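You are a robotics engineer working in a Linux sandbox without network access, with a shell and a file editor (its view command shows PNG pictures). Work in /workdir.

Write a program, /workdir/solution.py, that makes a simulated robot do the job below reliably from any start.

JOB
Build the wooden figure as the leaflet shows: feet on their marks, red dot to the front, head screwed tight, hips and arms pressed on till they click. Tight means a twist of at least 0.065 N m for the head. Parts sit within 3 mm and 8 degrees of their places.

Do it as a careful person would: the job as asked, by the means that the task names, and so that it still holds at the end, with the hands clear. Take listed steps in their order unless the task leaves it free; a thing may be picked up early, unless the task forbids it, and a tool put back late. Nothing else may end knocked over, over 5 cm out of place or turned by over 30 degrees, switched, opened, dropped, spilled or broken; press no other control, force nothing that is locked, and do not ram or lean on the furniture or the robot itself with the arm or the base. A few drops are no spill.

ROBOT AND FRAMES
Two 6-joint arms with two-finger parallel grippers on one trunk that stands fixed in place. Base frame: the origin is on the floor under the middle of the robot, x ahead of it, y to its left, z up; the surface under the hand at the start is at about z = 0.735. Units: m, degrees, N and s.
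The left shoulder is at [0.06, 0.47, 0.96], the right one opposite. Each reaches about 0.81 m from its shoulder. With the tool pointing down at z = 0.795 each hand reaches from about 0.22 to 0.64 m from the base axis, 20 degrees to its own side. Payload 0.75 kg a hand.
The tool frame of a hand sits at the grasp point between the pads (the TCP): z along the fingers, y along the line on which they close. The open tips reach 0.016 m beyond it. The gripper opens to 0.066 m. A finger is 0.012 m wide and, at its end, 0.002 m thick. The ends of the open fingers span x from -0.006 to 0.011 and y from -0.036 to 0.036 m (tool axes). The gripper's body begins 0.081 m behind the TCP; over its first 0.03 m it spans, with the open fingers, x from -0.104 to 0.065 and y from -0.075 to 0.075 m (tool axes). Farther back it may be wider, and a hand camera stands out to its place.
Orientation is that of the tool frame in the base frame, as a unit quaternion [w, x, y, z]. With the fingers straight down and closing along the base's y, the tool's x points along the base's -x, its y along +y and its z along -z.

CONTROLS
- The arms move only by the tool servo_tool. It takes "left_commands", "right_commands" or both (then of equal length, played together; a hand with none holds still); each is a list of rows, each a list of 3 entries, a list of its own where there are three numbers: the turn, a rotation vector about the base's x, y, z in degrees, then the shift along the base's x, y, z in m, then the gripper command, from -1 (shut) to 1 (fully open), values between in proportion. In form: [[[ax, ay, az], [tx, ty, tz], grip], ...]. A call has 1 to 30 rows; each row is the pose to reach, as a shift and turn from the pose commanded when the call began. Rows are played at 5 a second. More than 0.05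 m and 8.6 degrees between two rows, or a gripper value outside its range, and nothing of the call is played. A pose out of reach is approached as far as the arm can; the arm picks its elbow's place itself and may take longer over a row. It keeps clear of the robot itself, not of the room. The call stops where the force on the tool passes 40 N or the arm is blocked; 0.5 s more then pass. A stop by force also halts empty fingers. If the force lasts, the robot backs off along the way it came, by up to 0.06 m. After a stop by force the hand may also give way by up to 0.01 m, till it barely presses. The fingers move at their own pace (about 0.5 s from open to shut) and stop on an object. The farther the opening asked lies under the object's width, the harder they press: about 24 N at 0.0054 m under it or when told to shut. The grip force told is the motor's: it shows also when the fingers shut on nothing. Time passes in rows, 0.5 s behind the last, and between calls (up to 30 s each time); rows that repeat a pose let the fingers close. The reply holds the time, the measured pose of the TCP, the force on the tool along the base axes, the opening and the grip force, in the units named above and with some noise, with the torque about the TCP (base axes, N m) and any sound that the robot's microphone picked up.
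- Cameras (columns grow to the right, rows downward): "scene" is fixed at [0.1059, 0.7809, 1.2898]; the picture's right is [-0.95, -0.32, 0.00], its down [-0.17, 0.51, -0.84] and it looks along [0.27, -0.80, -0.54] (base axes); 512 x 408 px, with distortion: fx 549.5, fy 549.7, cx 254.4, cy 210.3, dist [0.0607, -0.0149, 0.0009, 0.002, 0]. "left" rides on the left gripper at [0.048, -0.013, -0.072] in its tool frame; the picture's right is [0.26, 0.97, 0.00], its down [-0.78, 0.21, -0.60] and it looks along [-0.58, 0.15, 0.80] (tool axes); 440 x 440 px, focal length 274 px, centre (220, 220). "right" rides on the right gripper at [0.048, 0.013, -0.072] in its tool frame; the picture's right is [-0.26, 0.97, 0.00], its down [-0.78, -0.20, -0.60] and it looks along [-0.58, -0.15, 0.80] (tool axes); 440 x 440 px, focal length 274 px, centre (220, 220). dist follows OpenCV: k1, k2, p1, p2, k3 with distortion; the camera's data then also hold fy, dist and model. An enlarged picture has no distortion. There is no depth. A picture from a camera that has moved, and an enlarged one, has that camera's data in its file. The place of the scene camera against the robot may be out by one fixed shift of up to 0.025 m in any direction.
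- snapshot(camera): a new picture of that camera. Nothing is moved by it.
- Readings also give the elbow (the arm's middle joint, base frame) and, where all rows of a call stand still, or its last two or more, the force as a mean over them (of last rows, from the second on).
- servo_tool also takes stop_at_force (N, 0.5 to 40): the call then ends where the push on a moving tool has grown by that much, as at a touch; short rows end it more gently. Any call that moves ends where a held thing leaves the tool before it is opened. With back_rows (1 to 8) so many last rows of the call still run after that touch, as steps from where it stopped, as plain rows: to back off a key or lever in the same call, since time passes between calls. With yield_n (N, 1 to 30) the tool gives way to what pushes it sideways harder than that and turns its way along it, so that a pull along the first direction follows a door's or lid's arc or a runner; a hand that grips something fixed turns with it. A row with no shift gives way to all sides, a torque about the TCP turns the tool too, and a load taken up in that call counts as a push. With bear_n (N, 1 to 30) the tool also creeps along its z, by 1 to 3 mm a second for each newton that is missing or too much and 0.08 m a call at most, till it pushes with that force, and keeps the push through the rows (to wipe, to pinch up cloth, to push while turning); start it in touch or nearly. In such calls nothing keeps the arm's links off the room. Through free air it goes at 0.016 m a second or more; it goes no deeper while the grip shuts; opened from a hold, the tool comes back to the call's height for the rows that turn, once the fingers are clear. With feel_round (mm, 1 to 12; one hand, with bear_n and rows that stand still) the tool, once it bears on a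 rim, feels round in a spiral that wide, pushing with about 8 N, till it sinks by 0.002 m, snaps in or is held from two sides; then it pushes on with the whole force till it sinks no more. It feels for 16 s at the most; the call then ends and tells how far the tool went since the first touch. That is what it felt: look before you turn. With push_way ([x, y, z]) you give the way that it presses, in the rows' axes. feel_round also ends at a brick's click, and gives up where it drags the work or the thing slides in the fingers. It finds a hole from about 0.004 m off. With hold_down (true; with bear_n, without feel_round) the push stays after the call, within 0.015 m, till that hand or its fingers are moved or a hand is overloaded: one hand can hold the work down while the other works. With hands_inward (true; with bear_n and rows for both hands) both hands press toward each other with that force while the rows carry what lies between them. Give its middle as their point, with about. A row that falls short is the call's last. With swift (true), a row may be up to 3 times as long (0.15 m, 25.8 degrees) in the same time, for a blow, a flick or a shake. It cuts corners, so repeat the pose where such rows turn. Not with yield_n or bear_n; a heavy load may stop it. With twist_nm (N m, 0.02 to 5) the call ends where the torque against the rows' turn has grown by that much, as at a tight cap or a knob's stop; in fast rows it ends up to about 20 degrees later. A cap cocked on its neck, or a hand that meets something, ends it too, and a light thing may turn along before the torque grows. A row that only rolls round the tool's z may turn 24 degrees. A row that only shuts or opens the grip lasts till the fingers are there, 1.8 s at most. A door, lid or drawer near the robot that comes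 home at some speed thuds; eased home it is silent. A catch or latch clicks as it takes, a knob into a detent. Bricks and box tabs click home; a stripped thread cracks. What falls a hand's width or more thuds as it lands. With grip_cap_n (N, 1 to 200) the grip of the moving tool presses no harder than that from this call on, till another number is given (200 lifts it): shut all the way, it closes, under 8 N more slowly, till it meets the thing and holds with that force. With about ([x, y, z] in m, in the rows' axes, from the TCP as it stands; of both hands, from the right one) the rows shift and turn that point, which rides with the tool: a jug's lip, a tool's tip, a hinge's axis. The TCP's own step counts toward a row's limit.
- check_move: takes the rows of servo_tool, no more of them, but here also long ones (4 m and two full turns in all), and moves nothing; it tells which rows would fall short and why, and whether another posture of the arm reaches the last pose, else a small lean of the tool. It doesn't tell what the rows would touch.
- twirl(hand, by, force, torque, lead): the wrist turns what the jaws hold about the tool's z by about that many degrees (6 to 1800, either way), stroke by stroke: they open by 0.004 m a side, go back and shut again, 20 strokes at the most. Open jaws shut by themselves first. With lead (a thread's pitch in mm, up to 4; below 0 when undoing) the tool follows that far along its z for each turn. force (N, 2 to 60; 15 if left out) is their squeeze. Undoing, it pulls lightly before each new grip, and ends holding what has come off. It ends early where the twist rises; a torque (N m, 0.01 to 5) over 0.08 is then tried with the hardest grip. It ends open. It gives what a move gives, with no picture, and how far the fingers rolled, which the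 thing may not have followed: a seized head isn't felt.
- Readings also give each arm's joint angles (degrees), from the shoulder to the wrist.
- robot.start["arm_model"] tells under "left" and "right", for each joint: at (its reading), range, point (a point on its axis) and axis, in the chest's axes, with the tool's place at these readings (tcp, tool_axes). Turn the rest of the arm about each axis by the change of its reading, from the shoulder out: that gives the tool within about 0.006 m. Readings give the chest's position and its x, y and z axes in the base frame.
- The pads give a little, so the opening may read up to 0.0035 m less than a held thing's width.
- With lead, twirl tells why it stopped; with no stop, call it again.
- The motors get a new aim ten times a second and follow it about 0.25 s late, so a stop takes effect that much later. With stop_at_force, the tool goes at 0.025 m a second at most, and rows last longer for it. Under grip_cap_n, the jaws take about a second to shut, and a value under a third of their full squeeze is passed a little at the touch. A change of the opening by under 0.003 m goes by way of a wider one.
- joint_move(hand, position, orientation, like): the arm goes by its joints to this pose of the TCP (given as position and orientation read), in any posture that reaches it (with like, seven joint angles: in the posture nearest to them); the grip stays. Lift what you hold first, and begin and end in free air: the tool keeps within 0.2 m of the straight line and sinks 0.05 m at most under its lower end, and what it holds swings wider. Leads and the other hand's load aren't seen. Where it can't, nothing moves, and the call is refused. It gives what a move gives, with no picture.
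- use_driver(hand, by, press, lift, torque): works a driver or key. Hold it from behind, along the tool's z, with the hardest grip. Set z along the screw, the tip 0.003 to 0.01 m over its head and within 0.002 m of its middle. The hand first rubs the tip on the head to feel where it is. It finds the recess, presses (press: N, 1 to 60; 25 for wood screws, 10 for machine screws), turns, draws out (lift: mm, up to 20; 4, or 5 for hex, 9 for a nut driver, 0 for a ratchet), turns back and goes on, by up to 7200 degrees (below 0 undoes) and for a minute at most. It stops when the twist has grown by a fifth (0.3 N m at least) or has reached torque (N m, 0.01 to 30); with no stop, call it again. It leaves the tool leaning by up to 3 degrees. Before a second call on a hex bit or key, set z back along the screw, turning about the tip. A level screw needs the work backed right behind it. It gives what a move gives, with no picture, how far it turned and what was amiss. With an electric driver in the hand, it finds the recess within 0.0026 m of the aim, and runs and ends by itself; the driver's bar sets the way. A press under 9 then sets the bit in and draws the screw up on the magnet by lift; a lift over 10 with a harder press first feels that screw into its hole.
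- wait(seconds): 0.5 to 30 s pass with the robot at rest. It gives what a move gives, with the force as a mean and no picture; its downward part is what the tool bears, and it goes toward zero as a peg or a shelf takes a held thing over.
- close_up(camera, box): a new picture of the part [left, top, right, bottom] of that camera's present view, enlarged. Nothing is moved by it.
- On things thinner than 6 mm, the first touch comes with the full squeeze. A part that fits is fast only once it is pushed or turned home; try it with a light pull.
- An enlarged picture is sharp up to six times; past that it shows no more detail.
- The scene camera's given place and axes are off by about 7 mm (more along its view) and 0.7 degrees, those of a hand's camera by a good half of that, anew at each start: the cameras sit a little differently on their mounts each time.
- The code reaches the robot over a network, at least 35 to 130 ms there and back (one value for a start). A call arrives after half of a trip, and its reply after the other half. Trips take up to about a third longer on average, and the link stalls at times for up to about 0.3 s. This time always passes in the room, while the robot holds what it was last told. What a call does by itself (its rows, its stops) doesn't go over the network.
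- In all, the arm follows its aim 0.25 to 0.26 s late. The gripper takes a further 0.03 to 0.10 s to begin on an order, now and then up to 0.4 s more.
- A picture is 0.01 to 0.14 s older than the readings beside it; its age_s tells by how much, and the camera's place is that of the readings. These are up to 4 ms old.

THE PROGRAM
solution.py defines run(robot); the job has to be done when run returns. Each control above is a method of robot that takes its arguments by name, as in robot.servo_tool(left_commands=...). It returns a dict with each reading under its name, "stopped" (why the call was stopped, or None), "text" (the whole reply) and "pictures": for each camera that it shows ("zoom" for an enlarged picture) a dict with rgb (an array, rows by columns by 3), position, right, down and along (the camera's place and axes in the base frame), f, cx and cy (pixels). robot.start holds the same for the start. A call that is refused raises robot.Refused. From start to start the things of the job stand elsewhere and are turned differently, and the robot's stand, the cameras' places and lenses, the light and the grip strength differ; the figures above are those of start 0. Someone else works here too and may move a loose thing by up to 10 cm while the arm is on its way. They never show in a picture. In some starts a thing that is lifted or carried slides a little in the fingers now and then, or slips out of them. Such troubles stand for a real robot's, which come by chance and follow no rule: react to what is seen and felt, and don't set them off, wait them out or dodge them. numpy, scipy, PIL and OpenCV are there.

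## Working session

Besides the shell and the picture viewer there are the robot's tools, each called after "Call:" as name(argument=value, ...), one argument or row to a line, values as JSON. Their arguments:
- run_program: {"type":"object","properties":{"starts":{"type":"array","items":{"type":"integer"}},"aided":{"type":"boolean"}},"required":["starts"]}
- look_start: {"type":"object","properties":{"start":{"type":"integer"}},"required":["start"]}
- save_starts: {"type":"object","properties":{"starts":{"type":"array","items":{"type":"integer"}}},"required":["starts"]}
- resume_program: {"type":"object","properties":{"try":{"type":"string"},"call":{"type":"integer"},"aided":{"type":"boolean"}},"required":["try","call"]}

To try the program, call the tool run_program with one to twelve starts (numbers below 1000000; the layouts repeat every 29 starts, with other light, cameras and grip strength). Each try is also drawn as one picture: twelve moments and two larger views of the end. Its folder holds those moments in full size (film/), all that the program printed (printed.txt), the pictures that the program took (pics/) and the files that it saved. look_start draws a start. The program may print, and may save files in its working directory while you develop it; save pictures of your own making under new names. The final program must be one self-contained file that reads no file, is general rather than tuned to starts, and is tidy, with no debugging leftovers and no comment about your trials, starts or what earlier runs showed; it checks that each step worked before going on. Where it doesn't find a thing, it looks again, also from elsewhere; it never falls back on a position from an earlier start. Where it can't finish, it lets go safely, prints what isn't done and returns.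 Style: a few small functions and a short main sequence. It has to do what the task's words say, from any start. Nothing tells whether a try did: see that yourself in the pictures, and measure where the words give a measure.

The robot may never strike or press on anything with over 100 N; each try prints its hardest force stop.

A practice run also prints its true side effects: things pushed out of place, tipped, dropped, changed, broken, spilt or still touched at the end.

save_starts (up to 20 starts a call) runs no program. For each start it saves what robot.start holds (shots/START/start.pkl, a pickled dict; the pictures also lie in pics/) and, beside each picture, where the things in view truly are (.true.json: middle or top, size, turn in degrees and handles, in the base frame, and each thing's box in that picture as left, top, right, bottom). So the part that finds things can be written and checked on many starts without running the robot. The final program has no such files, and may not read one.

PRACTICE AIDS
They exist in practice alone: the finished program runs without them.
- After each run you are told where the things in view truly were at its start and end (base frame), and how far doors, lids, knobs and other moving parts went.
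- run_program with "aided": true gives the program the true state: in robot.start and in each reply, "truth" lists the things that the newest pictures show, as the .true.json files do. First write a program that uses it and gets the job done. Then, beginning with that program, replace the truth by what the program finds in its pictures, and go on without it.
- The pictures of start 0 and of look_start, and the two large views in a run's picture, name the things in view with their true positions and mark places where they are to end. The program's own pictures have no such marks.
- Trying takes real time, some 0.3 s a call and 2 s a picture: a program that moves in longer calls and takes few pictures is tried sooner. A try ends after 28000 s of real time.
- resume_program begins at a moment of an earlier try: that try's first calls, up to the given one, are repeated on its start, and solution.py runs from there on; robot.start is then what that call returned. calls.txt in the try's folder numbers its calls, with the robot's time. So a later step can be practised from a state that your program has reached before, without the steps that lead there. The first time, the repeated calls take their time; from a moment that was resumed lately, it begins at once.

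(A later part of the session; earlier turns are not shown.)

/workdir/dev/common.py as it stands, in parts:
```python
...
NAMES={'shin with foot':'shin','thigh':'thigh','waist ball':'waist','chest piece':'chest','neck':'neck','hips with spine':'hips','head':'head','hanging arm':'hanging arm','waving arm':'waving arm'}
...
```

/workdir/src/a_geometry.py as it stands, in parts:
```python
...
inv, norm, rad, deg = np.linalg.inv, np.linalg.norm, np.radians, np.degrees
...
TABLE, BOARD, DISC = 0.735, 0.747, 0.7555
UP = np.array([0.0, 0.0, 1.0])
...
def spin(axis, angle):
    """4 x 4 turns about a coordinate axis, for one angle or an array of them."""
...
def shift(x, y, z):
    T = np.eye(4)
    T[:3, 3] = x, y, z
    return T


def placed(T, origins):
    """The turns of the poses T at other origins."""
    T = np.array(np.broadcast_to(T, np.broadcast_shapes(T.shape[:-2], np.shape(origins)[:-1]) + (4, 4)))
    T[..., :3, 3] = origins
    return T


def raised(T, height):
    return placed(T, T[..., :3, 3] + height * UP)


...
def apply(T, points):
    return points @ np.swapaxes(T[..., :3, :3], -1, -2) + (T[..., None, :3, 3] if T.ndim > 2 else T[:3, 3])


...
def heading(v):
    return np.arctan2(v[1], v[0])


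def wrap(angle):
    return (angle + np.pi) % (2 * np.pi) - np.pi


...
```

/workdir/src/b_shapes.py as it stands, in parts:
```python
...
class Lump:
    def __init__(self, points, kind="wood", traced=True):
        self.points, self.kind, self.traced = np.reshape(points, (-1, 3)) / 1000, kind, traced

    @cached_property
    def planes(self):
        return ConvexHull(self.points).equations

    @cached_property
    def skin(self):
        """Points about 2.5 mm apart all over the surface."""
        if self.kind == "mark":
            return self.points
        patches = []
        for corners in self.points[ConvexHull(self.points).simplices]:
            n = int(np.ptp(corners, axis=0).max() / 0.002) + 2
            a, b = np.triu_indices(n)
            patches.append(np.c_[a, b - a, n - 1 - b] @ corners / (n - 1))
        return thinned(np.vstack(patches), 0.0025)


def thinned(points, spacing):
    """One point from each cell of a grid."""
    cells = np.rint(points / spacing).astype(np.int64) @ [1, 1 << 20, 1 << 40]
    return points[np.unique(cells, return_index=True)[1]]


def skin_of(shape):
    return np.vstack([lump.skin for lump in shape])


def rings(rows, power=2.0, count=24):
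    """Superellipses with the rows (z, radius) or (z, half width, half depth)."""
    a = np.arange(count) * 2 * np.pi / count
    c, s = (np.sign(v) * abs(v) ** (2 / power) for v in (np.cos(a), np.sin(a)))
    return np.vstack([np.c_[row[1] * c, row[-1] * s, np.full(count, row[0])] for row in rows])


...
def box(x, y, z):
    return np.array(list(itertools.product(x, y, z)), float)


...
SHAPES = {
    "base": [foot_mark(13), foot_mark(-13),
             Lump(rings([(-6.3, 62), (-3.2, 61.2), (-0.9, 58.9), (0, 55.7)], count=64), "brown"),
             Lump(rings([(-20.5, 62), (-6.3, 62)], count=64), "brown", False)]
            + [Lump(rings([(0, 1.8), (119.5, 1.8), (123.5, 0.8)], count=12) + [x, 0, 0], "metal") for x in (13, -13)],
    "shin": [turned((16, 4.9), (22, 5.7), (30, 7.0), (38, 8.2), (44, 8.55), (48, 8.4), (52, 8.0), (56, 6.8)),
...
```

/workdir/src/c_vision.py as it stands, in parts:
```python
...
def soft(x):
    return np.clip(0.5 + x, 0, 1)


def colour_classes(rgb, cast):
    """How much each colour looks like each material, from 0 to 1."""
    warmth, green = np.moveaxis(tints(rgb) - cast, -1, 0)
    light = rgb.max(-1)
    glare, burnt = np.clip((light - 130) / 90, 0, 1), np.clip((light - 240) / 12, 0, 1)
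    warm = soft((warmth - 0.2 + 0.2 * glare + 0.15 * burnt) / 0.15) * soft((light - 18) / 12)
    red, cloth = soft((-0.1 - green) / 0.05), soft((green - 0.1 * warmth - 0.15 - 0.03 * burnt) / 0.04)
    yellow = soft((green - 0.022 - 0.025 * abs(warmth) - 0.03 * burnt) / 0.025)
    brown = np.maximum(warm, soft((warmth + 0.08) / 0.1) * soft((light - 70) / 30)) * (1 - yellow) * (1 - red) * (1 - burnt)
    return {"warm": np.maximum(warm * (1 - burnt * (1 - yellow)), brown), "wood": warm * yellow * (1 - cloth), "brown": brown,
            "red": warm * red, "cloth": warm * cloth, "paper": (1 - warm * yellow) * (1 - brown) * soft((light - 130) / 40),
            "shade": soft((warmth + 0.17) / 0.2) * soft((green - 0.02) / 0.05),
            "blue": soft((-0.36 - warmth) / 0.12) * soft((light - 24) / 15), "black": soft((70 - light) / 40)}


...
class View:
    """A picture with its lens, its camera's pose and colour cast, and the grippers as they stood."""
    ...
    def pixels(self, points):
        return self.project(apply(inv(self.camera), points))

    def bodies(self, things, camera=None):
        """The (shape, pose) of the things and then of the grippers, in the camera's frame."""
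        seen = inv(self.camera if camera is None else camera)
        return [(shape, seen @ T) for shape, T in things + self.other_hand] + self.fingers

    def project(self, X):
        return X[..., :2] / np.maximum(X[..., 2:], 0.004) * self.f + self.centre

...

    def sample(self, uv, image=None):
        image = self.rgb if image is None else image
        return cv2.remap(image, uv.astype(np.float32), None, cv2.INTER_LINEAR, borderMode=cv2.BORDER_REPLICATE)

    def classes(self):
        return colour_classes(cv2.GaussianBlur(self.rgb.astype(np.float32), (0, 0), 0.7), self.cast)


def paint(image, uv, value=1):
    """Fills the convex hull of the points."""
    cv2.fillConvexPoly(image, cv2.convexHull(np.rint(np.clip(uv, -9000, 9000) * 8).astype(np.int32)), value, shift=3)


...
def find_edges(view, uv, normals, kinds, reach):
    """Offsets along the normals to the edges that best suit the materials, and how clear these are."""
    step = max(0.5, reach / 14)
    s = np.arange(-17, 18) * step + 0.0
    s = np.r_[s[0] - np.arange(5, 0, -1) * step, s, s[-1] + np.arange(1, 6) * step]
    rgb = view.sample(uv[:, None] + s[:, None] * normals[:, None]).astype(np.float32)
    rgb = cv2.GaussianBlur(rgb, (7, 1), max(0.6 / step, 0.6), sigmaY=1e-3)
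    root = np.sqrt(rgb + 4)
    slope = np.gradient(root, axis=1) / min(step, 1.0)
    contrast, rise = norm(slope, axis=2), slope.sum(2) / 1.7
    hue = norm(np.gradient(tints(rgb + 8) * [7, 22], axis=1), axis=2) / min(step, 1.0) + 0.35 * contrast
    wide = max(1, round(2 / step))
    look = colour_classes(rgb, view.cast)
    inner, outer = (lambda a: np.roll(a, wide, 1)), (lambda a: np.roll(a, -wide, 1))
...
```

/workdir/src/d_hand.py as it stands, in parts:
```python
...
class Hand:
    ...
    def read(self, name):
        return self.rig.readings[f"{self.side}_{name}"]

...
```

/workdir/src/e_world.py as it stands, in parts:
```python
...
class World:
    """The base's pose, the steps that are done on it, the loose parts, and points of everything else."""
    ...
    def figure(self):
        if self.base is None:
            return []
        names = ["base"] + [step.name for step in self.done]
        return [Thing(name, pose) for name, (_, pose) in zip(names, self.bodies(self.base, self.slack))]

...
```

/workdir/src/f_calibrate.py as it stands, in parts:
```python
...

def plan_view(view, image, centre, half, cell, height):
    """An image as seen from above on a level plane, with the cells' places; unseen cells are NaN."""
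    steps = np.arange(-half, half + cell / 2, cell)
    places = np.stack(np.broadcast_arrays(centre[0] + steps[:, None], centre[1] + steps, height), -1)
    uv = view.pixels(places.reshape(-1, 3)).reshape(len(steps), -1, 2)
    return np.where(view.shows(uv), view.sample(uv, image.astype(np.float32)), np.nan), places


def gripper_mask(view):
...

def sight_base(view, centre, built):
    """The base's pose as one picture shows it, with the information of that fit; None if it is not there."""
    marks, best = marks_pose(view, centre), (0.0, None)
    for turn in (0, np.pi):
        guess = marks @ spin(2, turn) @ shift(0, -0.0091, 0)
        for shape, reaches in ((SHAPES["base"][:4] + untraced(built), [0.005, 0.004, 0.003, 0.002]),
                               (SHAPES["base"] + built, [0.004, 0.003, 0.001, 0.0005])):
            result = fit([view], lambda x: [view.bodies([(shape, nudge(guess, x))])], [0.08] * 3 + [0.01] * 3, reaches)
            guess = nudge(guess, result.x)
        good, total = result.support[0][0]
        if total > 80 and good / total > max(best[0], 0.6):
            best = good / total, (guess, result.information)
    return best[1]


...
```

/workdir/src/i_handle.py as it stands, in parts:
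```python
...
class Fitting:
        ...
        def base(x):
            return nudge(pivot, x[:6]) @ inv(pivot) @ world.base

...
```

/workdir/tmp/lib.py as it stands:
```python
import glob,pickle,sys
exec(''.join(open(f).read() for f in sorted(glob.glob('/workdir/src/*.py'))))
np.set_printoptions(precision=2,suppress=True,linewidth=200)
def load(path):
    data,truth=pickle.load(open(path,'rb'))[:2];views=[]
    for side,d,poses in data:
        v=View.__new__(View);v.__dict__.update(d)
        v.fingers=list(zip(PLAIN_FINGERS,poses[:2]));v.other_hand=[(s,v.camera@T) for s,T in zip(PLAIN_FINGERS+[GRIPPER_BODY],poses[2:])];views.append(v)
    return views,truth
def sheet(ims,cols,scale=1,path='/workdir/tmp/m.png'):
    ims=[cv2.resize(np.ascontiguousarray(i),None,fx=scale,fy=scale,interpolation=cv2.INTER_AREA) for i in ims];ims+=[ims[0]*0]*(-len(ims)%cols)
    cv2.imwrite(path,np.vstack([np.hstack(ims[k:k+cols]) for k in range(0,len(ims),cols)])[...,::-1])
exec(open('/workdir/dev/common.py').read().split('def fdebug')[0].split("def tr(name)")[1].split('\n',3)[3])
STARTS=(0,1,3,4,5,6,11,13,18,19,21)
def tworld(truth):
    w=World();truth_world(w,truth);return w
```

```bash
cd /workdir; sed -i 's/"paper": (1 - warm \* yellow) \* (1 - brown) \* soft((light - 130) \/ 40),/"paper": (1 - warm * yellow) * (1 - brown) * (1 - blue) * soft((light - 130) \/ 40),/; s/"blue": soft((-0.36 - warmth) \/ 0.12) \* soft((light - 24) \/ 15), "black"/"blue": blue, "black"/' src/c_vision.py
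python3 - <<'E'
p='/workdir/src/c_vision.py';s=open(p).read()
s=s.replace('''    return {"warm"''','''    blue = soft((-0.36 - warmth) / 0.12) * soft((light - 24) / 15)
    return {"warm"''')
open(p,'w').write(s)
E
cat > tmp/sv_dev.py <<'E'
from scipy import ndimage
def lattice(low, high, cell):
    return np.stack(np.meshgrid(*[np.arange(a, b + cell / 2, cell, np.float32) for a, b in zip(low, high)], indexing="ij"), -1)

def votes(views, points, *names):
    """In how many views the points look like each of the materials."""
    total = np.zeros((len(points), points[0].size // 3, len(names)), np.float32)
    for view in views:
        image = np.stack([view.classes[name] for name in names], -1).astype(np.float32)
        X = cv2.transform(points.reshape(len(points), -1, 3), inv(view.camera)[:3])
        total += cv2.remap(image, view.project(X).astype(np.float32), None, cv2.INTER_LINEAR).reshape(total.shape)
    return np.moveaxis(total.reshape(*points.shape[:-1], -1), -1, 0)
def prep(V):
    for v in V:
        g=~gripper_mask(v);v.classes={k:a*g for k,a in v.classes().items()}
    return V
def wooden(views,points):
    wood,blue,brown,paper,cloth=votes(views,points,'wood','blue','brown','paper','cloth')
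    return wood,blue,brown,paper,cloth
E
cat > tmp/t7.py <<'E'
exec(open('/workdir/tmp/lib.py').read());exec(open('/workdir/tmp/sv_dev.py').read())
import time
ims=[]
for s in STARTS:
    V,truth=load(f'runs/019_start{s}/survey.pkl');prep(V)
    t=time.time();P=lattice((.17,-.36,TABLE+.002),(.75,.48,.83),.003)
    wood,blue,brown,paper,cloth=wooden(V,P)
    occ=wood>1.2+2*blue+1.2*brown+0.6*paper+0.6*cloth
    lab,n=ndimage.label(occ,np.ones((3,3,3)));print('==',s,'%.1fs'%(time.time()-t))
    parts=[t for t in truth if t['name'] in NAMES];C=np.array([t['centre'] for t in parts]);o=[];hit=set()
    for k,sl in enumerate(ndimage.find_objects(lab),1):
        m=lab[sl]==k;p=P[sl][m]
        if len(p)<8: continue
        d=norm(C-p.mean(0),axis=1);j=d.argmin()
        if d[j]<.04: hit.add(j)
        o.append(f"{parts[j]['name'][:5] if d[j]<.04 else '?'+str(np.round(p.mean(0),2))}:{len(p)}/{wood[sl][m].mean():.0f}/{np.ptp(p[:,2])*1e3+3:.0f}")
    print(' '.join(sorted(o)),'MISSING',[parts[j]['name'] for j in range(len(parts)) if j not in hit])
E
python3 tmp/t7.py
```

```text
== 0 1.3s
?[ 0.19 -0.24  0.76]:9115/2/75 ?[ 0.22 -0.14  0.82]:25/2/15 ?[ 0.22 -0.31  0.75]:425/2/48 ?[ 0.37 -0.18  0.74]:20/2/6 ?[0.18 0.1  0.76]:81/2/18 ?[0.25 0.   0.83]:38/3/6 ?[0.26 0.37 0.83]:10/2/6 ?[0.54 0.47 0.74]:49/2/18 ?[0.56 0.15 0.77]:60/4/21 ?[0.57 0.01 0.78]:2142/6/51 ?[0.58 0.15 0.79]:84/4/27 chest:1815/7/51 hangi:557/7/21 head:840/9/48 hips :1855/7/42 neck:53/5/18 shin :479/5/63 shin :581/6/60 thigh:426/5/57 thigh:590/6/60 waist:257/4/24 wavin:598/5/24 MISSING []
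== 1 1.1s
?[ 0.2  -0.02  0.83]:18/2/12 ?[ 0.2  -0.03  0.81]:47/1/21 ?[ 0.2  -0.13  0.76]:25042/2/60 ?[ 0.42 -0.18  0.83]:17/2/6 ?[ 0.45 -0.23  0.74]:947/2/21 ?[ 0.62 -0.04  0.78]:2749/5/69 ?[0.38 0.47 0.77]:76/2/15 ?[0.44 0.41 0.82]:34/3/9 ?[0.45 0.46 0.8 ]:382/3/24 ?[0.49 0.44 0.8 ]:8/3/9 ?[0.52 0.42 0.78]:14/3/6 ?[0.54 0.4  0.77]:35/3/18 ?[0.6  0.11 0.76]:112/5/21 ?[0.61 0.11 0.79]:191/4/33 chest:2836/7/72 hangi:596/8/21 hips :3490/7/66 hips :46/2/27 neck:38/7/15 shin :493/8/60 shin :683/5/78 thigh:493/5/60 thigh:851/8/30 waist:15/2/3 waist:419/6/30 wavin:592/7/21 MISSING ['head']
== 3 1.0s
?[ 0.21 -0.11  0.8 ]:37/2/15 ?[ 0.22 -0.06  0.8 ]:28/2/21 ?[ 0.4  -0.19  0.74]:213/2/12 ?[ 0.41 -0.13  0.83]:19/3/12 ?[ 0.49 -0.21  0.74]:1441/2/21 ?[ 0.57 -0.01  0.78]:2226/6/51 ?[0.17 0.07 0.75]:46/2/24 ?[0.17 0.17 0.75]:182/2/24 ?[0.56 0.14 0.77]:89/7/18 ?[0.58 0.14 0.79]:131/5/30 chest:3126/8/84 hangi:634/6/24 head:9/4/9 head:937/9/48 hips :1358/9/39 neck:49/6/15 shin :1010/7/75 shin :732/8/27 thigh:551/7/60 thigh:562/6/60 waist:310/6/21 wavin:612/6/21 MISSING []
== 4 1.0s
?[ 0.21 -0.29  0.76]:7267/2/66 ?[ 0.22 -0.17  0.75]:49/2/18 ?[ 0.25 -0.06  0.81]:187/3/30 ?[ 0.25 -0.13  0.82]:235/3/24 ?[ 0.27 -0.02  0.83]:54/3/9 ?[ 0.52 -0.12  0.76]:2594/8/54 ?[ 0.63 -0.07  0.77]:2541/5/60 ?[ 0.66 -0.11  0.83]:46/4/9 ?[ 0.68 -0.09  0.76]:15/4/18 ?[ 0.73 -0.08  0.74]:25/3/9 ?[0.2  0.06 0.76]:2050/2/51 ?[0.22 0.21 0.83]:23/2/12 ?[0.26 0.03 0.83]:113/3/18 ?[0.39 0.46 0.77]:29/3/9 ?[0.46 0.46 0.8 ]:528/3/45 ?[0.61 0.08 0.76]:76/5/18 ?[0.63 0.08 0.79]:152/4/33 ?[0.65 0.1  0.83]:32/4/9 ?[0.66 0.2  0.83]:119/4/9 chest:1644/8/54 hangi:565/8/18 head:918/8/45 neck:47/6/15 shin :430/7/57 shin :613/8/27 thigh:509/6/60 thigh:571/7/60 waist:232/9/18 wavin:565/9/18 MISSING ['hips with spine']
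== 5 1.2s
?[ 0.19 -0.25  0.76]:5308/2/63 ?[ 0.21 -0.19  0.8 ]:33/2/18 ?[ 0.22 -0.12  0.82]:156/2/30 ?[ 0.48 -0.05  0.79]:19/5/12 ?[ 0.48 -0.1   0.83]:10/3/9 ?[ 0.49 -0.08  0.76]:1666/8/45 ?[ 0.57 -0.03  0.78]:1961/7/54 ?[0.17 0.12 0.76]:12/2/9 ?[0.17 0.16 0.76]:26/2/12 ?[0.17 0.2  0.75]:13/2/9 ?[0.19 0.04 0.78]:123/2/27 ?[0.19 0.09 0.78]:97/2/15 ?[0.2  0.2  0.78]:22/2/9 ?[0.22 0.27 0.82]:44/2/18 ?[0.43 0.42 0.75]:17/3/18 ?[0.44 0.43 0.75]:13/2/21 ?[0.44 0.46 0.74]:157/2/24 ?[0.56 0.12 0.76]:63/7/15 ?[0.57 0.12 0.8 ]:105/5/27 chest:2279/8/36 hangi:566/7/21 head:807/8/48 neck:59/6/18 shin :355/3/57 shin :429/6/60 thigh:517/6/60 thigh:541/4/60 waist:223/7/18 wavin:569/7/21 MISSING ['hips with spine']
== 6 1.0s
?[ 0.2  -0.12  0.76]:34651/2/69 ?[ 0.22 -0.19  0.83]:14/2/9 ?[ 0.23 -0.3   0.74]:21/2/9 ?[ 0.24 -0.19  0.82]:8/2/3 ?[ 0.26 -0.04  0.82]:76/4/27 ?[ 0.26 -0.28  0.8 ]:52/1/24 ?[ 0.26 -0.32  0.79]:13/1/12 ?[ 0.28 -0.24  0.83]:14/2/6 ?[ 0.3  -0.16  0.83]:13/3/9 ?[ 0.3  -0.22  0.74]:219/2/12 ?[ 0.32 -0.33  0.76]:19/1/12 ?[ 0.35 -0.33  0.76]:172/1/39 ?[ 0.36 -0.3   0.81]:13/2/21 ?[ 0.36 -0.31  0.78]:10/1/6 ?[ 0.36 -0.32  0.8 ]:180/1/42 ?[ 0.37 -0.21  0.74]:20/2/6 ?[ 0.62 -0.08  0.78]:2603/6/57 ?[ 0.65 -0.11  0.83]:33/5/6 ?[0.26 0.02 0.83]:48/5/15 ?[0.45 0.46 0.8 ]:267/2/21 ?[0.61 0.07 0.76]:68/6/15 ?[0.63 0.07 0.8 ]:143/5/33 ?[0.65 0.09 0.83]:34/5/9 ?[0.66 0.19 0.83]:69/4/6 chest:1995/7/51 hangi:607/7/18 head:619/7/42 hips :1495/8/54 neck:54/6/15 shin :514/7/60 shin :827/8/45 thigh:15/2/12 thigh:707/6/72 thigh:797/7/66 thigh:9/2/6 waist:587/9/33 wavin:700/8/24 MISSING []
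== 11 1.2s
?[ 0.2  -0.22  0.76]:18121/2/63 ?[ 0.26 -0.35  0.74]:318/2/21 ?[ 0.27 -0.07  0.82]:117/2/24 ?[ 0.43 -0.22  0.83]:8/2/12 ?[ 0.43 -0.27  0.74]:21/2/6 ?[ 0.52 -0.16  0.82]:79/2/15 ?[ 0.53 -0.08  0.81]:30/3/12 ?[ 0.6  -0.11  0.74]:13/4/9 ?[ 0.62 -0.12  0.77]:2409/5/60 ?[ 0.68 -0.13  0.75]:14/3/9 ?[0.18 0.11 0.75]:2243/2/51 ?[0.19 0.06 0.74]:10/1/6 ?[0.19 0.25 0.74]:182/2/15 ?[0.25 0.01 0.83]:11/4/6 ?[0.45 0.45 0.79]:489/3/24 ?[0.46 0.38 0.82]:11/3/6 ?[0.61 0.03 0.76]:101/5/24 ?[0.63 0.03 0.79]:126/4/30 chest:2112/10/42 hangi:668/9/24 head:842/7/54 hips :1641/8/42 neck:122/7/24 shin :11/3/15 shin :455/6/60 shin :732/6/63 thigh:429/6/63 thigh:841/5/72 waist:224/6/21 wavin:622/7/24 MISSING []
== 13 1.0s
?[ 0.19 -0.03  0.76]:734/2/54 ?[ 0.22 -0.27  0.76]:16452/2/78 ?[ 0.24 -0.23  0.74]:10/2/6 ?[ 0.26 -0.04  0.77]:14183/2/96 ?[ 0.26 -0.13  0.74]:14/2/6 ?[ 0.29 -0.1   0.83]:77/3/12 ?[ 0.56 -0.23  0.74]:12/2/6 ?[ 0.61 -0.06  0.76]:2515/7/48 ?[ 0.72 -0.07  0.78]:2400/5/48 ?[ 0.75 -0.1   0.83]:8/3/3 ?[0.19 0.18 0.75]:529/2/42 ?[0.19 0.38 0.77]:978/2/60 ?[0.19 0.47 0.74]:200/2/24 ?[0.2  0.12 0.77]:356/2/39 ?[0.23 0.01 0.75]:17/2/18 ?[0.23 0.06 0.8 ]:1041/2/42 ?[0.24 0.04 0.77]:11/2/6 ?[0.25 0.03 0.76]:9/2/12 ?[0.25 0.07 0.77]:12/2/12 ?[0.26 0.16 0.75]:3758/2/45 ?[0.27 0.12 0.82]:110/3/21 ?[0.47 0.44 0.75]:26/3/15 ?[0.49 0.47 0.75]:111/2/27 ?[0.51 0.41 0.81]:64/3/27 ?[0.55 0.47 0.78]:36/2/6 ?[0.57 0.41 0.8 ]:10/3/6 ?[0.57 0.45 0.8 ]:1217/2/66 ?[0.57 0.47 0.77]:42/2/15 ?[0.58 0.37 0.76]:26/4/12 ?[0.58 0.47 0.76]:176/2/27 ?[0.61 0.44 0.78]:81/3/24 ?[0.62 0.41 0.78]:29/3/9 ?[0.64 0.39 0.76]:32/3/24 ?[0.64 0.45 0.77]:9/2/9 ?[0.72 0.08 0.76]:144/5/18 ?[0.73 0.08 0.79]:152/4/33 ?[0.75 0.1  0.83]:18/3/6 chest:1563/7/48 hangi:611/8/21 head:852/6/51 neck:31/6/12 shin :477/8/60 shin :980/8/72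 thigh:512/7/60 thigh:908/7/66 waist:184/5/18 wavin:616/8/24 MISSING ['hips with spine']
== 18 1.1s
?[ 0.18 -0.    0.76]:142/2/45 ?[ 0.19 -0.22  0.75]:13361/2/54 ?[ 0.23 -0.16  0.83]:23/2/15 ?[ 0.26 -0.07  0.82]:116/3/24 ?[ 0.45 -0.07  0.8 ]:8/4/6 ?[ 0.54 -0.12  0.81]:13/3/9 ?[ 0.54 -0.14  0.81]:94/3/24 ?[ 0.58 -0.15  0.74]:12/3/6 ?[ 0.65 -0.17  0.74]:16/2/9 ?[0.18 0.42 0.75]:15/2/21 ?[0.19 0.18 0.75]:1207/2/36 ?[0.19 0.44 0.75]:164/2/45 ?[0.21 0.08 0.75]:20/2/15 ?[0.21 0.1  0.76]:38/2/15 ?[0.24 0.03 0.81]:119/4/33 ?[0.6  0.05 0.76]:53/5/15 ?[0.61 0.05 0.79]:144/4/30 chest:2748/7/66 hangi:550/7/18 head:942/8/54 hips :2180/5/60 hips :2455/6/57 neck:46/7/15 shin :181/7/36 shin :188/7/18 shin :539/8/60 thigh:441/6/60 thigh:709/8/63 waist:264/9/21 wavin:591/7/21 MISSING []
== 19 1.1s
?[ 0.19 -0.19  0.76]:21921/2/63 ?[ 0.26 -0.04  0.83]:48/4/12 ?[ 0.5  -0.    0.79]:16/6/6 ?[ 0.61 -0.03  0.76]:78/5/21 ?[ 0.62 -0.18  0.78]:2832/5/69 ?[ 0.63 -0.03  0.8 ]:108/4/33 ?[ 0.65 -0.01  0.83]:41/4/9 ?[ 0.65 -0.21  0.83]:15/4/6 ?[0.18 0.05 0.76]:15/2/18 ?[0.39 0.29 0.77]:10/4/18 ?[0.41 0.47 0.77]:12/2/9 ?[0.48 0.4  0.8 ]:39/3/9 ?[0.5  0.37 0.8 ]:8/3/9 ?[0.65 0.09 0.83]:70/5/6 chest:1839/8/54 hangi:658/8/24 head:971/8/48 hips :1448/8/36 neck:107/8/18 shin :676/7/21 shin :733/7/24 thigh:484/7/57 thigh:531/6/60 waist:626/9/33 wavin:655/8/24 MISSING []
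== 21 0.9s
?[ 0.19 -0.27  0.74]:149/2/21 ?[ 0.21 -0.28  0.83]:18/1/9 ?[ 0.23 -0.11  0.83]:12/2/9 ?[ 0.25 -0.03  0.81]:797/4/42 ?[ 0.27 -0.16  0.82]:21/2/18 ?[ 0.28 -0.07  0.83]:113/3/12 ?[ 0.28 -0.21  0.82]:276/2/33 ?[ 0.28 -0.3   0.77]:26645/2/96 ?[ 0.31 -0.2   0.83]:13/2/6 ?[ 0.33 -0.2   0.83]:17/3/12 ?[ 0.35 -0.12  0.81]:8/3/9 ?[ 0.35 -0.24  0.82]:136/2/18 ?[ 0.37 -0.35  0.83]:50/2/21 ?[ 0.38 -0.29  0.79]:10/2/15 ?[ 0.4  -0.33  0.8 ]:26/2/27 ?[ 0.48 -0.14  0.79]:257/3/39 ?[ 0.5  -0.14  0.8 ]:105/4/39 ?[ 0.51 -0.21  0.8 ]:8/4/12 ?[ 0.53 -0.28  0.78]:813/6/48 ?[ 0.54 -0.36  0.75]:130/2/30 ?[ 0.62 -0.17  0.77]:127/4/21 ?[ 0.64 -0.18  0.8 ]:115/4/30 ?[0.2  0.39 0.81]:26/2/15 ?[0.22 0.23 0.81]:13/2/12 ?[0.24 0.06 0.82]:64/3/15 ?[0.25 0.   0.82]:8/4/12 ?[0.25 0.23 0.76]:355/3/63 ?[0.25 0.26 0.83]:12/3/6 ?[0.26 0.06 0.81]:16/4/6 ?[0.26 0.26 0.78]:353/3/78 ?[0.26 0.27 0.77]:123/3/66 ?[0.26 0.28 0.77]:100299/3/96 ?[0.27 0.08 0.82]:22/4/12 ?[0.31 0.27 0.82]:9/4/9 ?[0.32 0.04 0.8 ]:275/6/33 ?[0.33 0.09 0.82]:207/4/21 ?[0.36 0.19 0.74]:30/3/6 ?[0.36 0.35 0.74]:17/4/15 ?[0.36 0.4  0.78]:91/3/33 ?[0.38 0.21 0.74]:46/3/6 ?[0.38 0.23 0.74]:20/3/15 ?[0.39 0.25 0.75]:10/3/12 ?[0.39 0.34 0.75]:2002/3/66 ?[0.4  0.34 0.75]:37/3/21 ?[0.68 0.17 0.77]:12/5/15 ?[0.68 0.19 0.76]:13/4/12 ?[0.69 0.17 0.76]:8/4/6 ?[0.71 0.24 0.74]:318/3/21 ?[0.73 0.18 0.75]:205/3/24 ?[0.74 0.13 0.74]:37/3/18 ?[0.75 0.31 0.75]:27/3/30 chest:2557/5/57 hangi:490/9/21 head:707/6/57 hips :2163/8/57 neck:34/4/12 shin :178/7/39 shin :214/7/27 shin :22/4/15 shin :667/5/60 thigh:420/7/57 thigh:534/7/39 wavin:517/8/21 MISSING ['waist ball']
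```

```bash
cd /workdir; python3 - <<'E'
p='src/c_vision.py';s=open(p).read()
s=s.replace('''    def classes(self):
        return colour_classes(cv2.GaussianBlur(self.rgb.astype(np.float32), (0, 0), 0.7), self.cast)
''','''    @cached_property
    def masked(self):
        """The pixels that the grippers cover."""
        mask = np.zeros(self.size[::-1], np.uint8)
        for shape, T in self.bodies([]):
            for X in (apply(T, lump.points) for lump in shape):
                if X[:, 2].max() > 0.01 and (X[:, 2].min() > 0 or norm(X, axis=1).min() < 0.08):
                    paint(mask, self.project(X))
        return cv2.dilate(mask, np.ones((5, 5), np.uint8)) > 0

    def classes(self, *names):
        """Layers that tell how much each pixel looks like each of these materials."""
        look = colour_classes(cv2.GaussianBlur(self.rgb.astype(np.float32), (0, 0), 0.7), self.cast.astype(np.float32))
        return np.stack([look[name] * ~self.masked for name in names], -1)
''')
s=s.replace('''    def sample(self, uv, image=None):
        image = self.rgb if image is None else image
        return cv2.remap(image, uv.astype(np.float32), None, cv2.INTER_LINEAR, borderMode=cv2.BORDER_REPLICATE)

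''','')
s=s.replace('rgb = view.sample(uv[:, None] + s[:, None] * normals[:, None]).astype(np.float32)','rgb = sample(view.rgb, uv[:, None] + s[:, None] * normals[:, None], cv2.BORDER_REPLICATE).astype(np.float32)')
s=s.replace('''def paint(image''','''def sample(image, uv, border=cv2.BORDER_CONSTANT):
    return cv2.remap(image, uv.astype(np.float32), None, cv2.INTER_LINEAR, borderMode=border)


def paint(image''')
open(p,'w').write(s)
p='src/f_calibrate.py';s=open(p).read()
a=s.index('def plan_view');b=s.index('def sight_base')
s=s[:a]+'''def plane(low, high, cell, height):
    """The places of a level grid's cells; rows run along x and columns along y."""
    x, y = np.mgrid[low[0]:high[0]:cell, low[1]:high[1]:cell]
    return np.stack([x, y, 0 * x + height], -1)


def best_match(image, places, pattern, yaws):
    """The score and the level pose at which a square pattern agrees best with an image of the places."""
    found = []
    for yaw in yaws:
        turn = cv2.getRotationMatrix2D(((len(pattern) - 1) / 2,) * 2, float(yaw), 1)
        kernel = cv2.warpAffine(pattern.astype(np.float32), turn, pattern.shape)
        score = cv2.filter2D(image.astype(np.float32), -1, kernel, borderType=cv2.BORDER_CONSTANT)
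        found.append((score.max(), placed(spin(2, rad(yaw)), places.reshape(-1, 3)[score.argmax()])))
    return max(found, key=lambda f: f[0])


def disc_candidates(view):
    """Places on the table where the picture shows something like a brown disc, best first."""
    places = plane((0.06, -0.31), (0.78, 0.41), 0.004, DISC - 0.006)
    brown = 0.4 + sample(view.classes("brown")[..., 0] - np.float32(0.4) * ~view.masked, view.pixels(places))
    r = np.hypot(*np.mgrid[-21:22, -21:22]) * 4
    inside, around = r < 54, (r > 70) & (r < 82)
    score = cv2.filter2D(brown, -1, inside / inside.sum() - 0.7 * around / around.sum())
    peaks = (score == cv2.dilate(score, np.ones((21, 21), np.uint8))) & (score > 0.35)
    return places[peaks][np.argsort(-score[peaks])[:4]] + 0.006 * UP


def marks_pose(view, centre):
    """The level pose of the base near the centre that best explains the white marks, up to a half turn."""
    pale = view.rgb.min(2).astype(np.float32)
    lines = cv2.morphologyEx(np.log(pale + 10), cv2.MORPH_TOPHAT, np.ones((9, 9), np.uint8))
    lines = np.minimum(lines, 0.6) * cv2.blur(view.classes("brown"), (13, 13))
    places, pattern = plane(centre - 0.06, centre + 0.06, 0.001, DISC), np.zeros((71, 71), np.float32)
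    marks = skin_of(SHAPES["base"][:2]).reshape(2, -1, 3) - [0, 0.0091, 0]
    cv2.polylines(pattern, np.rint(marks[..., 1::-1] * 1000 + 35).astype(np.int32), True, 1)
    pattern = cv2.GaussianBlur(pattern, (0, 0), 1.0) - cv2.GaussianBlur(pattern, (0, 0), 4.0)
    return best_match(sample(cv2.GaussianBlur(lines, (0, 0), 1.5), view.pixels(places)), places, pattern, range(0, 180, 6))[1]


'''+s[b:]
open(p,'w').write(s)
E
cat > tmp/sv_dev.py <<'E'
LEAFLET = [Lump(np.vstack([box((0, 193), (-210, 210), (0,)), box((96.5,), (-210, 210), (265,))]), "paper", False)]
BOARDS = [((150, 140), [(-50, -35, 12), (0, -34, 10), (-30, 42, 18)]),
          ((95, 140), [(x, y, 21) for x in (-28, 28) for y in (-25.5, 42.5)])]
BOARDS = [[Lump(box((-a / 2, a / 2), (-b / 2, b / 2), (-12, 0)), "brown", False)]
          + [Lump(rings([(0, 2), (top, 2)], count=8) + [x, y, 0], "metal", False) for x, y, top in pegs] for (a, b), pegs in BOARDS]
GROUND = ("wood", "blue", "brown", "paper", "cloth")

def votes(views, places):
    """In how many views each place looks like wood, table, board, paper and cloth."""
    return np.moveaxis(sum(sample(view.classes(*GROUND), view.pixels(places)) for view in views), -1, 0)

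def rectangle(half, x, y):
    """A pattern in cells of 3 mm that fills the ranges x and y (m)."""
    u, v = np.mgrid[-half:half + 1, -half:half + 1] * 0.003
    return soft(np.minimum(u - x[0], x[1] - u) / 0.003) * soft(np.minimum(v - y[0], y[1] - v) / 0.003)

def map_table(world, views):
    places = plane((0.15, -0.45), (0.9, 0.7), 0.003, TABLE)
    wood, blue, brown, paper, cloth = votes(views, places)
    table = np.minimum(blue, 1.5) / 1.5
    sheet = rectangle(80, (0, 0.03), (-0.21, 0.21))
    rim = rectangle(80, (-0.015, 0.03), (-0.225, 0.225)) - sheet
    leaflet = best_match(table - (1 - table) * np.minimum(paper, 1), places, rim - sheet, np.arange(-90, 91, 1.0))[1]
    wood, blue, brown, paper, cloth2 = votes(views, places + (BOARD - TABLE) * UP)
    boards = (brown - blue) / (brown + blue + paper + 1) * (norm((places - world.base[:3, 3])[..., :2], axis=-1) > 0.066)
    found = []
    for shape in BOARDS:
        a, b = shape[0].points.max(0)[:2]
        pattern = 2 * rectangle(40, (-a, a), (-b, b)) - rectangle(40, (-a - 0.012, a + 0.012), (-b - 0.012, b + 0.012))
        pose = raised(best_match(boards, places, pattern, deg(heading(leaflet[:, 0])) + np.arange(-135, -45, 2))[1], BOARD - TABLE)
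        boards[(abs(apply(inv(pose), places)[..., :2]) < [a, b]).all(-1)] = 0
        found.append(pose)
    return leaflet, found
E
cat > tmp/t7.py <<'E'
exec(open('/workdir/tmp/lib.py').read());exec(open('/workdir/tmp/sv_dev.py').read())
import time
for s in STARTS:
    path=f'runs/019_start{s}/survey.pkl';V,truth=load(path);w=World();w.base=pickle.load(open(path,'rb'))[2]
    t=time.time();L,B=map_table(w,V);o=[]
    for n,T in zip(('leaflet','trunk parts board','leg parts board'),[L@shift(.0965,0,0)@spin(2,-np.pi/2)]+B):
        b=[t for t in truth if t['name']==n][0];o.append(np.r_[(T[:2,3]-b['centre'][:2])*1e3,deg(wrap(heading(T[:,0])-rad(b['yaw'])))].round(0))
    print(s,'%.1fs'%(time.time()-t),*o)
sys.path.append('/workdir');from tools_truth import truth
print([[t['yaw'] for n in ('leaflet','trunk parts board','leg parts board') for t in truth(s) if t['name']==n] for s in range(29)])
E
python3 tmp/t7.py
```

```text
0 2.4s [13. -4.  0.] [ 1. -2. -1.] [ 4. -3. -1.]
1 2.3s [5. 1. 0.] [-1. -0.  1.] [-1. -2.  0.]
3 2.3s [ 7. -1.  0.] [-1.  0. -1.] [ 2. -1. -1.]
4 2.3s [10. -0.  0.] [ 5.  3. -1.] [ 3.  0. -2.]
5 2.3s [ 2. -0.  0.] [-5.  1.  0.] [-2.  0.  0.]
6 2.4s [11. -3.  0.] [3. 1. 0.] [ 5. -3. -2.]
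11 2.5s [8. 5. 0.] [2. 5. 1.] [-1.  4.  1.]
13 2.4s [10.  3.  0.] [-1.  2.  2.] [ 1. -1.  0.]
18 2.4s [ 5. -5. -1.] [-1. -0.  0.] [ 1. -2. -2.]
19 2.3s [ 8. -2.  0.] [ 1. -2.  1.] [ 1. -1. -1.]
21 2.2s [  7. -12.  -1.] [ 0. -2.  0.] [ 3. -5.  0.]
[[-90.0, -90.0, -90.0], [-86.0, -90.0, -99.0], [-90.0, -93.0, -81.0], [-90.0, -86.0, -80.0], [-89.0, -87.0, -88.0], [-89.0, -90.0, -90.0], [-90.0, -93.0, -87.0], [-91.0, -86.0, -89.0], [-90.0, -90.0, -79.0], [-89.0, -90.0, -90.0], [-90.0, -90.0, -90.0], [-90.0, -90.0], [-90.0, -86.0, -90.0], [-94.0, -90.0], [-88.0, -90.0, -90.0], [-90.0, -88.0], [-88.0, -86.0, -90.0], [-90.0, -92.0], [-90.0, -90.0, -92.0], [-86.0, -84.0], [-92.0, -84.0, -90.0], [-135.0, -135.0, -135.0], [-90.0, -90.0, -90.0], [-91.0, -90.0], [-92.0, -90.0, -90.0], [-90.0, -90.0, -85.0], [-93.0, -90.0, -90.0], [-88.0, -90.0, -90.0], [-90.0, -90.0, -98.0]]
```

```bash
cd /workdir; cat > tmp/sv_dev.py <<'E'
from scipy import ndimage
LEAFLET = Lump(np.vstack([box((-2, 195), (-212, 212), (0,)), box((94, 99), (-212, 212), (267,))]))
BOARDS = [((150, 140), [(-50, -35, 12), (0, -34, 10), (-30, 42, 18)]),
          ((95, 140), [(x, y, 21) for x in (-28, 28) for y in (-25.5, 42.5)])]
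BOARDS = [[Lump(box((-a / 2, a / 2), (-b / 2, b / 2), (-12, 0)), "brown", False)]
          + [Lump(rings([(0, 2), (top, 2)], count=8) + [x, y, 0], "metal", False) for x, y, top in pegs] for (a, b), pegs in BOARDS]
MAP = plane((0.15, -0.45), (0.9, 0.7), 0.003, TABLE)

def votes(views, places):
    """In how many views each place looks like wood, table, board, paper and cloth."""
    return np.moveaxis(sum(sample(view.layers, view.pixels(places)) for view in views), -1, 0)
View.layers=cached_property(lambda v:v.classes("wood", "blue", "brown", "paper", "cloth"));View.layers.__set_name__(View,'layers')

def rectangle(half, x, y):
    """A pattern in the map's cells that fills the ranges x and y (m)."""
    u, v = np.mgrid[-half:half + 1, -half:half + 1] * 0.003
    return soft(np.minimum(u - x[0], x[1] - u) / 0.003) * soft(np.minimum(v - y[0], y[1] - v) / 0.003)

def within(lump, pose, margin=0.0):
    """The cells of the map under a lump."""
    mask = np.zeros(MAP.shape[:2], np.uint8)
    paint(mask, (apply(pose, lump.points) - MAP[0, 0])[:, 1::-1] / 0.003)
    return ndimage.distance_transform_edt(1 - mask) * 0.003 <= margin

def map_table(world, views):
    """Places the leaflet, the boards and the cloth; gives the height of the ground, NaN where no part can be."""
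    _, blue, brown, paper, _ = votes(views, MAP)
    pattern = rectangle(80, (-0.015, 0.03), (-0.225, 0.225)) - 2 * rectangle(80, (0, 0.03), (-0.21, 0.21))
    leaflet = best_match((blue - paper) / (blue + paper + brown + 1), MAP, pattern, range(-90, 91))[1]
    table = ndimage.binary_opening((blue > 1) & (blue > paper), iterations=6)
    top = np.zeros(table.shape, np.uint8)
    paint(top, np.argwhere(table)[:, ::-1])
    ground = np.where((top > 0) & ~within(LEAFLET, leaflet), TABLE, np.nan)
    ground[within(SHAPES["base"][3], world.base)] = DISC
    points = [thinned(apply(leaflet, LEAFLET.skin), 0.005)]
    _, blue, brown, paper, _ = votes(views, MAP + (BOARD - TABLE) * UP)
    for shape in BOARDS:
        a, b, _ = shape[0].points.max(0)
        pattern = 2 * rectangle(40, (-a, a), (-b, b)) - rectangle(40, (-a - 0.012, a + 0.012), (-b - 0.012, b + 0.012))
        pose = best_match((brown - blue) / (brown + blue + paper + 1) * (ground == TABLE), MAP + (BOARD - TABLE) * UP, pattern,
                          deg(heading(leaflet[:, 0])) + np.arange(-135, -45, 2))[1]
        ground[within(shape[0], pose)] = BOARD
        points.append(apply(pose, skin_of(shape)))
    for height in np.arange(0.004, 0.085, 0.007):
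        places = MAP[::2, ::2] + height * UP
        _, blue, brown, paper, cloth = votes(views, places)
        points.append(places[cloth > 0.7 + 4 * (blue + brown + paper)])
    world.fixed = np.vstack(points)
    return ground

def wooden_spots(world, views, ground):
    """Cells of the map, group by group, where something wooden lies on the ground beside the figure."""
    places = np.dstack([MAP[..., :2], np.nan_to_num(ground) + 0.006])
    wood, blue, brown, paper, cloth = votes(views, places)
    found = (wood > 1.2 + 2 * blue + brown + 0.5 * (paper + cloth)) & np.isfinite(ground)
    labels, count = ndimage.label(found, np.ones((3, 3)))
    groups = [places[labels == k + 1] for k in range(count)]
    return [group for group in groups if len(group) >= 4]
E
cat > tmp/t7.py <<'E'
exec(open('/workdir/tmp/lib.py').read());exec(open('/workdir/tmp/sv_dev.py').read())
import time
ims=[]
for s in STARTS:
    path=f'runs/019_start{s}/survey.pkl';V,truth=load(path);w=World();w.base=pickle.load(open(path,'rb'))[2]
    t=time.time();G=map_table(w,V);S=wooden_spots(w,V,G)
    parts=[t for t in truth if t['name'] in NAMES];C=np.array([t['centre'] for t in parts])[:,:2];o=[];hit=set()
    im=np.where(np.isnan(G),0,60+(G-TABLE)*4000).astype(np.uint8)[...,None].repeat(3,2)
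    f=w.fixed[np.argsort(w.fixed[:,2])];ij=np.rint((f-MAP[0,0])[:,:2]/.003).astype(int);ok=(ij>=0).all(1)&(ij<MAP.shape[:2]).all(1)&(f[:,2]>BOARD+.002);im[ij[ok,0],ij[ok,1],1]=np.clip((f[ok,2]-TABLE)*3000,0,255)
    for p in S:
        d=norm(C-p.mean(0)[:2],axis=1);j=d.argmin();ij=np.rint((p-MAP[0,0])[:,:2]/.003).astype(int);im[ij[:,0],ij[:,1]]=255,255,0
        if d[j]<.04: hit.add(j)
        o.append(f"{parts[j]['name'][:3] if d[j]<.04 else '?'}{len(p)}")
    print(s,len(w.fixed),'%.1fs'%(time.time()-t),' '.join(sorted(o)),'MISSING',[parts[j]['name'] for j in range(len(parts)) if j not in hit]);ims.append(im[::-1,::-1])
sheet(ims,4)
E
python3 tmp/t7.py
```

```text
0 37377 2.7s ?15 che11 che45 han129 hea59 hip128 nec16 shi51 shi53 thi8 thi9 wai45 wav126 MISSING []
1 39141 2.6s ?359 ?43 ?62 ?7 che116 che5 han121 hea81 hip173 nec12 shi54 shi55 thi113 thi6 wai59 wav128 MISSING []
3 39446 2.4s ?13 che140 che4 han124 hea73 hip141 nec13 shi123 shi61 thi12 thi16 wai58 wav139 MISSING []
4 38512 2.3s ?117 ?13 ?5 ?78 che62 han130 hea76 hip205 nec15 shi115 shi46 thi11 thi4 wai47 wav133 MISSING []
5 37681 2.3s ?18 ?20 ?41 ?6 ?9 che226 han136 hea57 hip106 nec14 shi44 shi48 thi11 thi7 wai44 wav115 MISSING []
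6 39740 2.4s ?236 ?41 che71 han131 hea37 hip145 nec14 shi10 shi24 shi56 thi11 thi11 thi5 thi9 wai80 wav139 MISSING []
11 40845 2.5s ?15 ?16 ?5 ?5 ?52 ?6 ?8 che220 han128 hea57 hip177 nec23 shi46 shi56 thi11 wai48 wav134 MISSING ['thigh']
13 35661 2.6s ?46 ?6 che49 han117 hea67 hip226 nec12 shi45 shi74 thi10 thi39 wai40 wav123 MISSING []
18 39038 2.5s ?15 ?4 che137 han119 hea62 hip148 nec11 shi48 shi50 thi25 thi5 wai49 wav123 MISSING []
19 41581 2.4s che57 han127 hea68 hip150 nec23 shi116 shi121 thi4 thi9 wai85 wav136 MISSING []
21 39920 2.4s ?103 ?136 ?16 ?20 ?36 ?43 che41 han112 hip152 nec12 shi45 shi47 wav115 MISSING ['thigh', 'thigh', 'waist ball', 'head']
```

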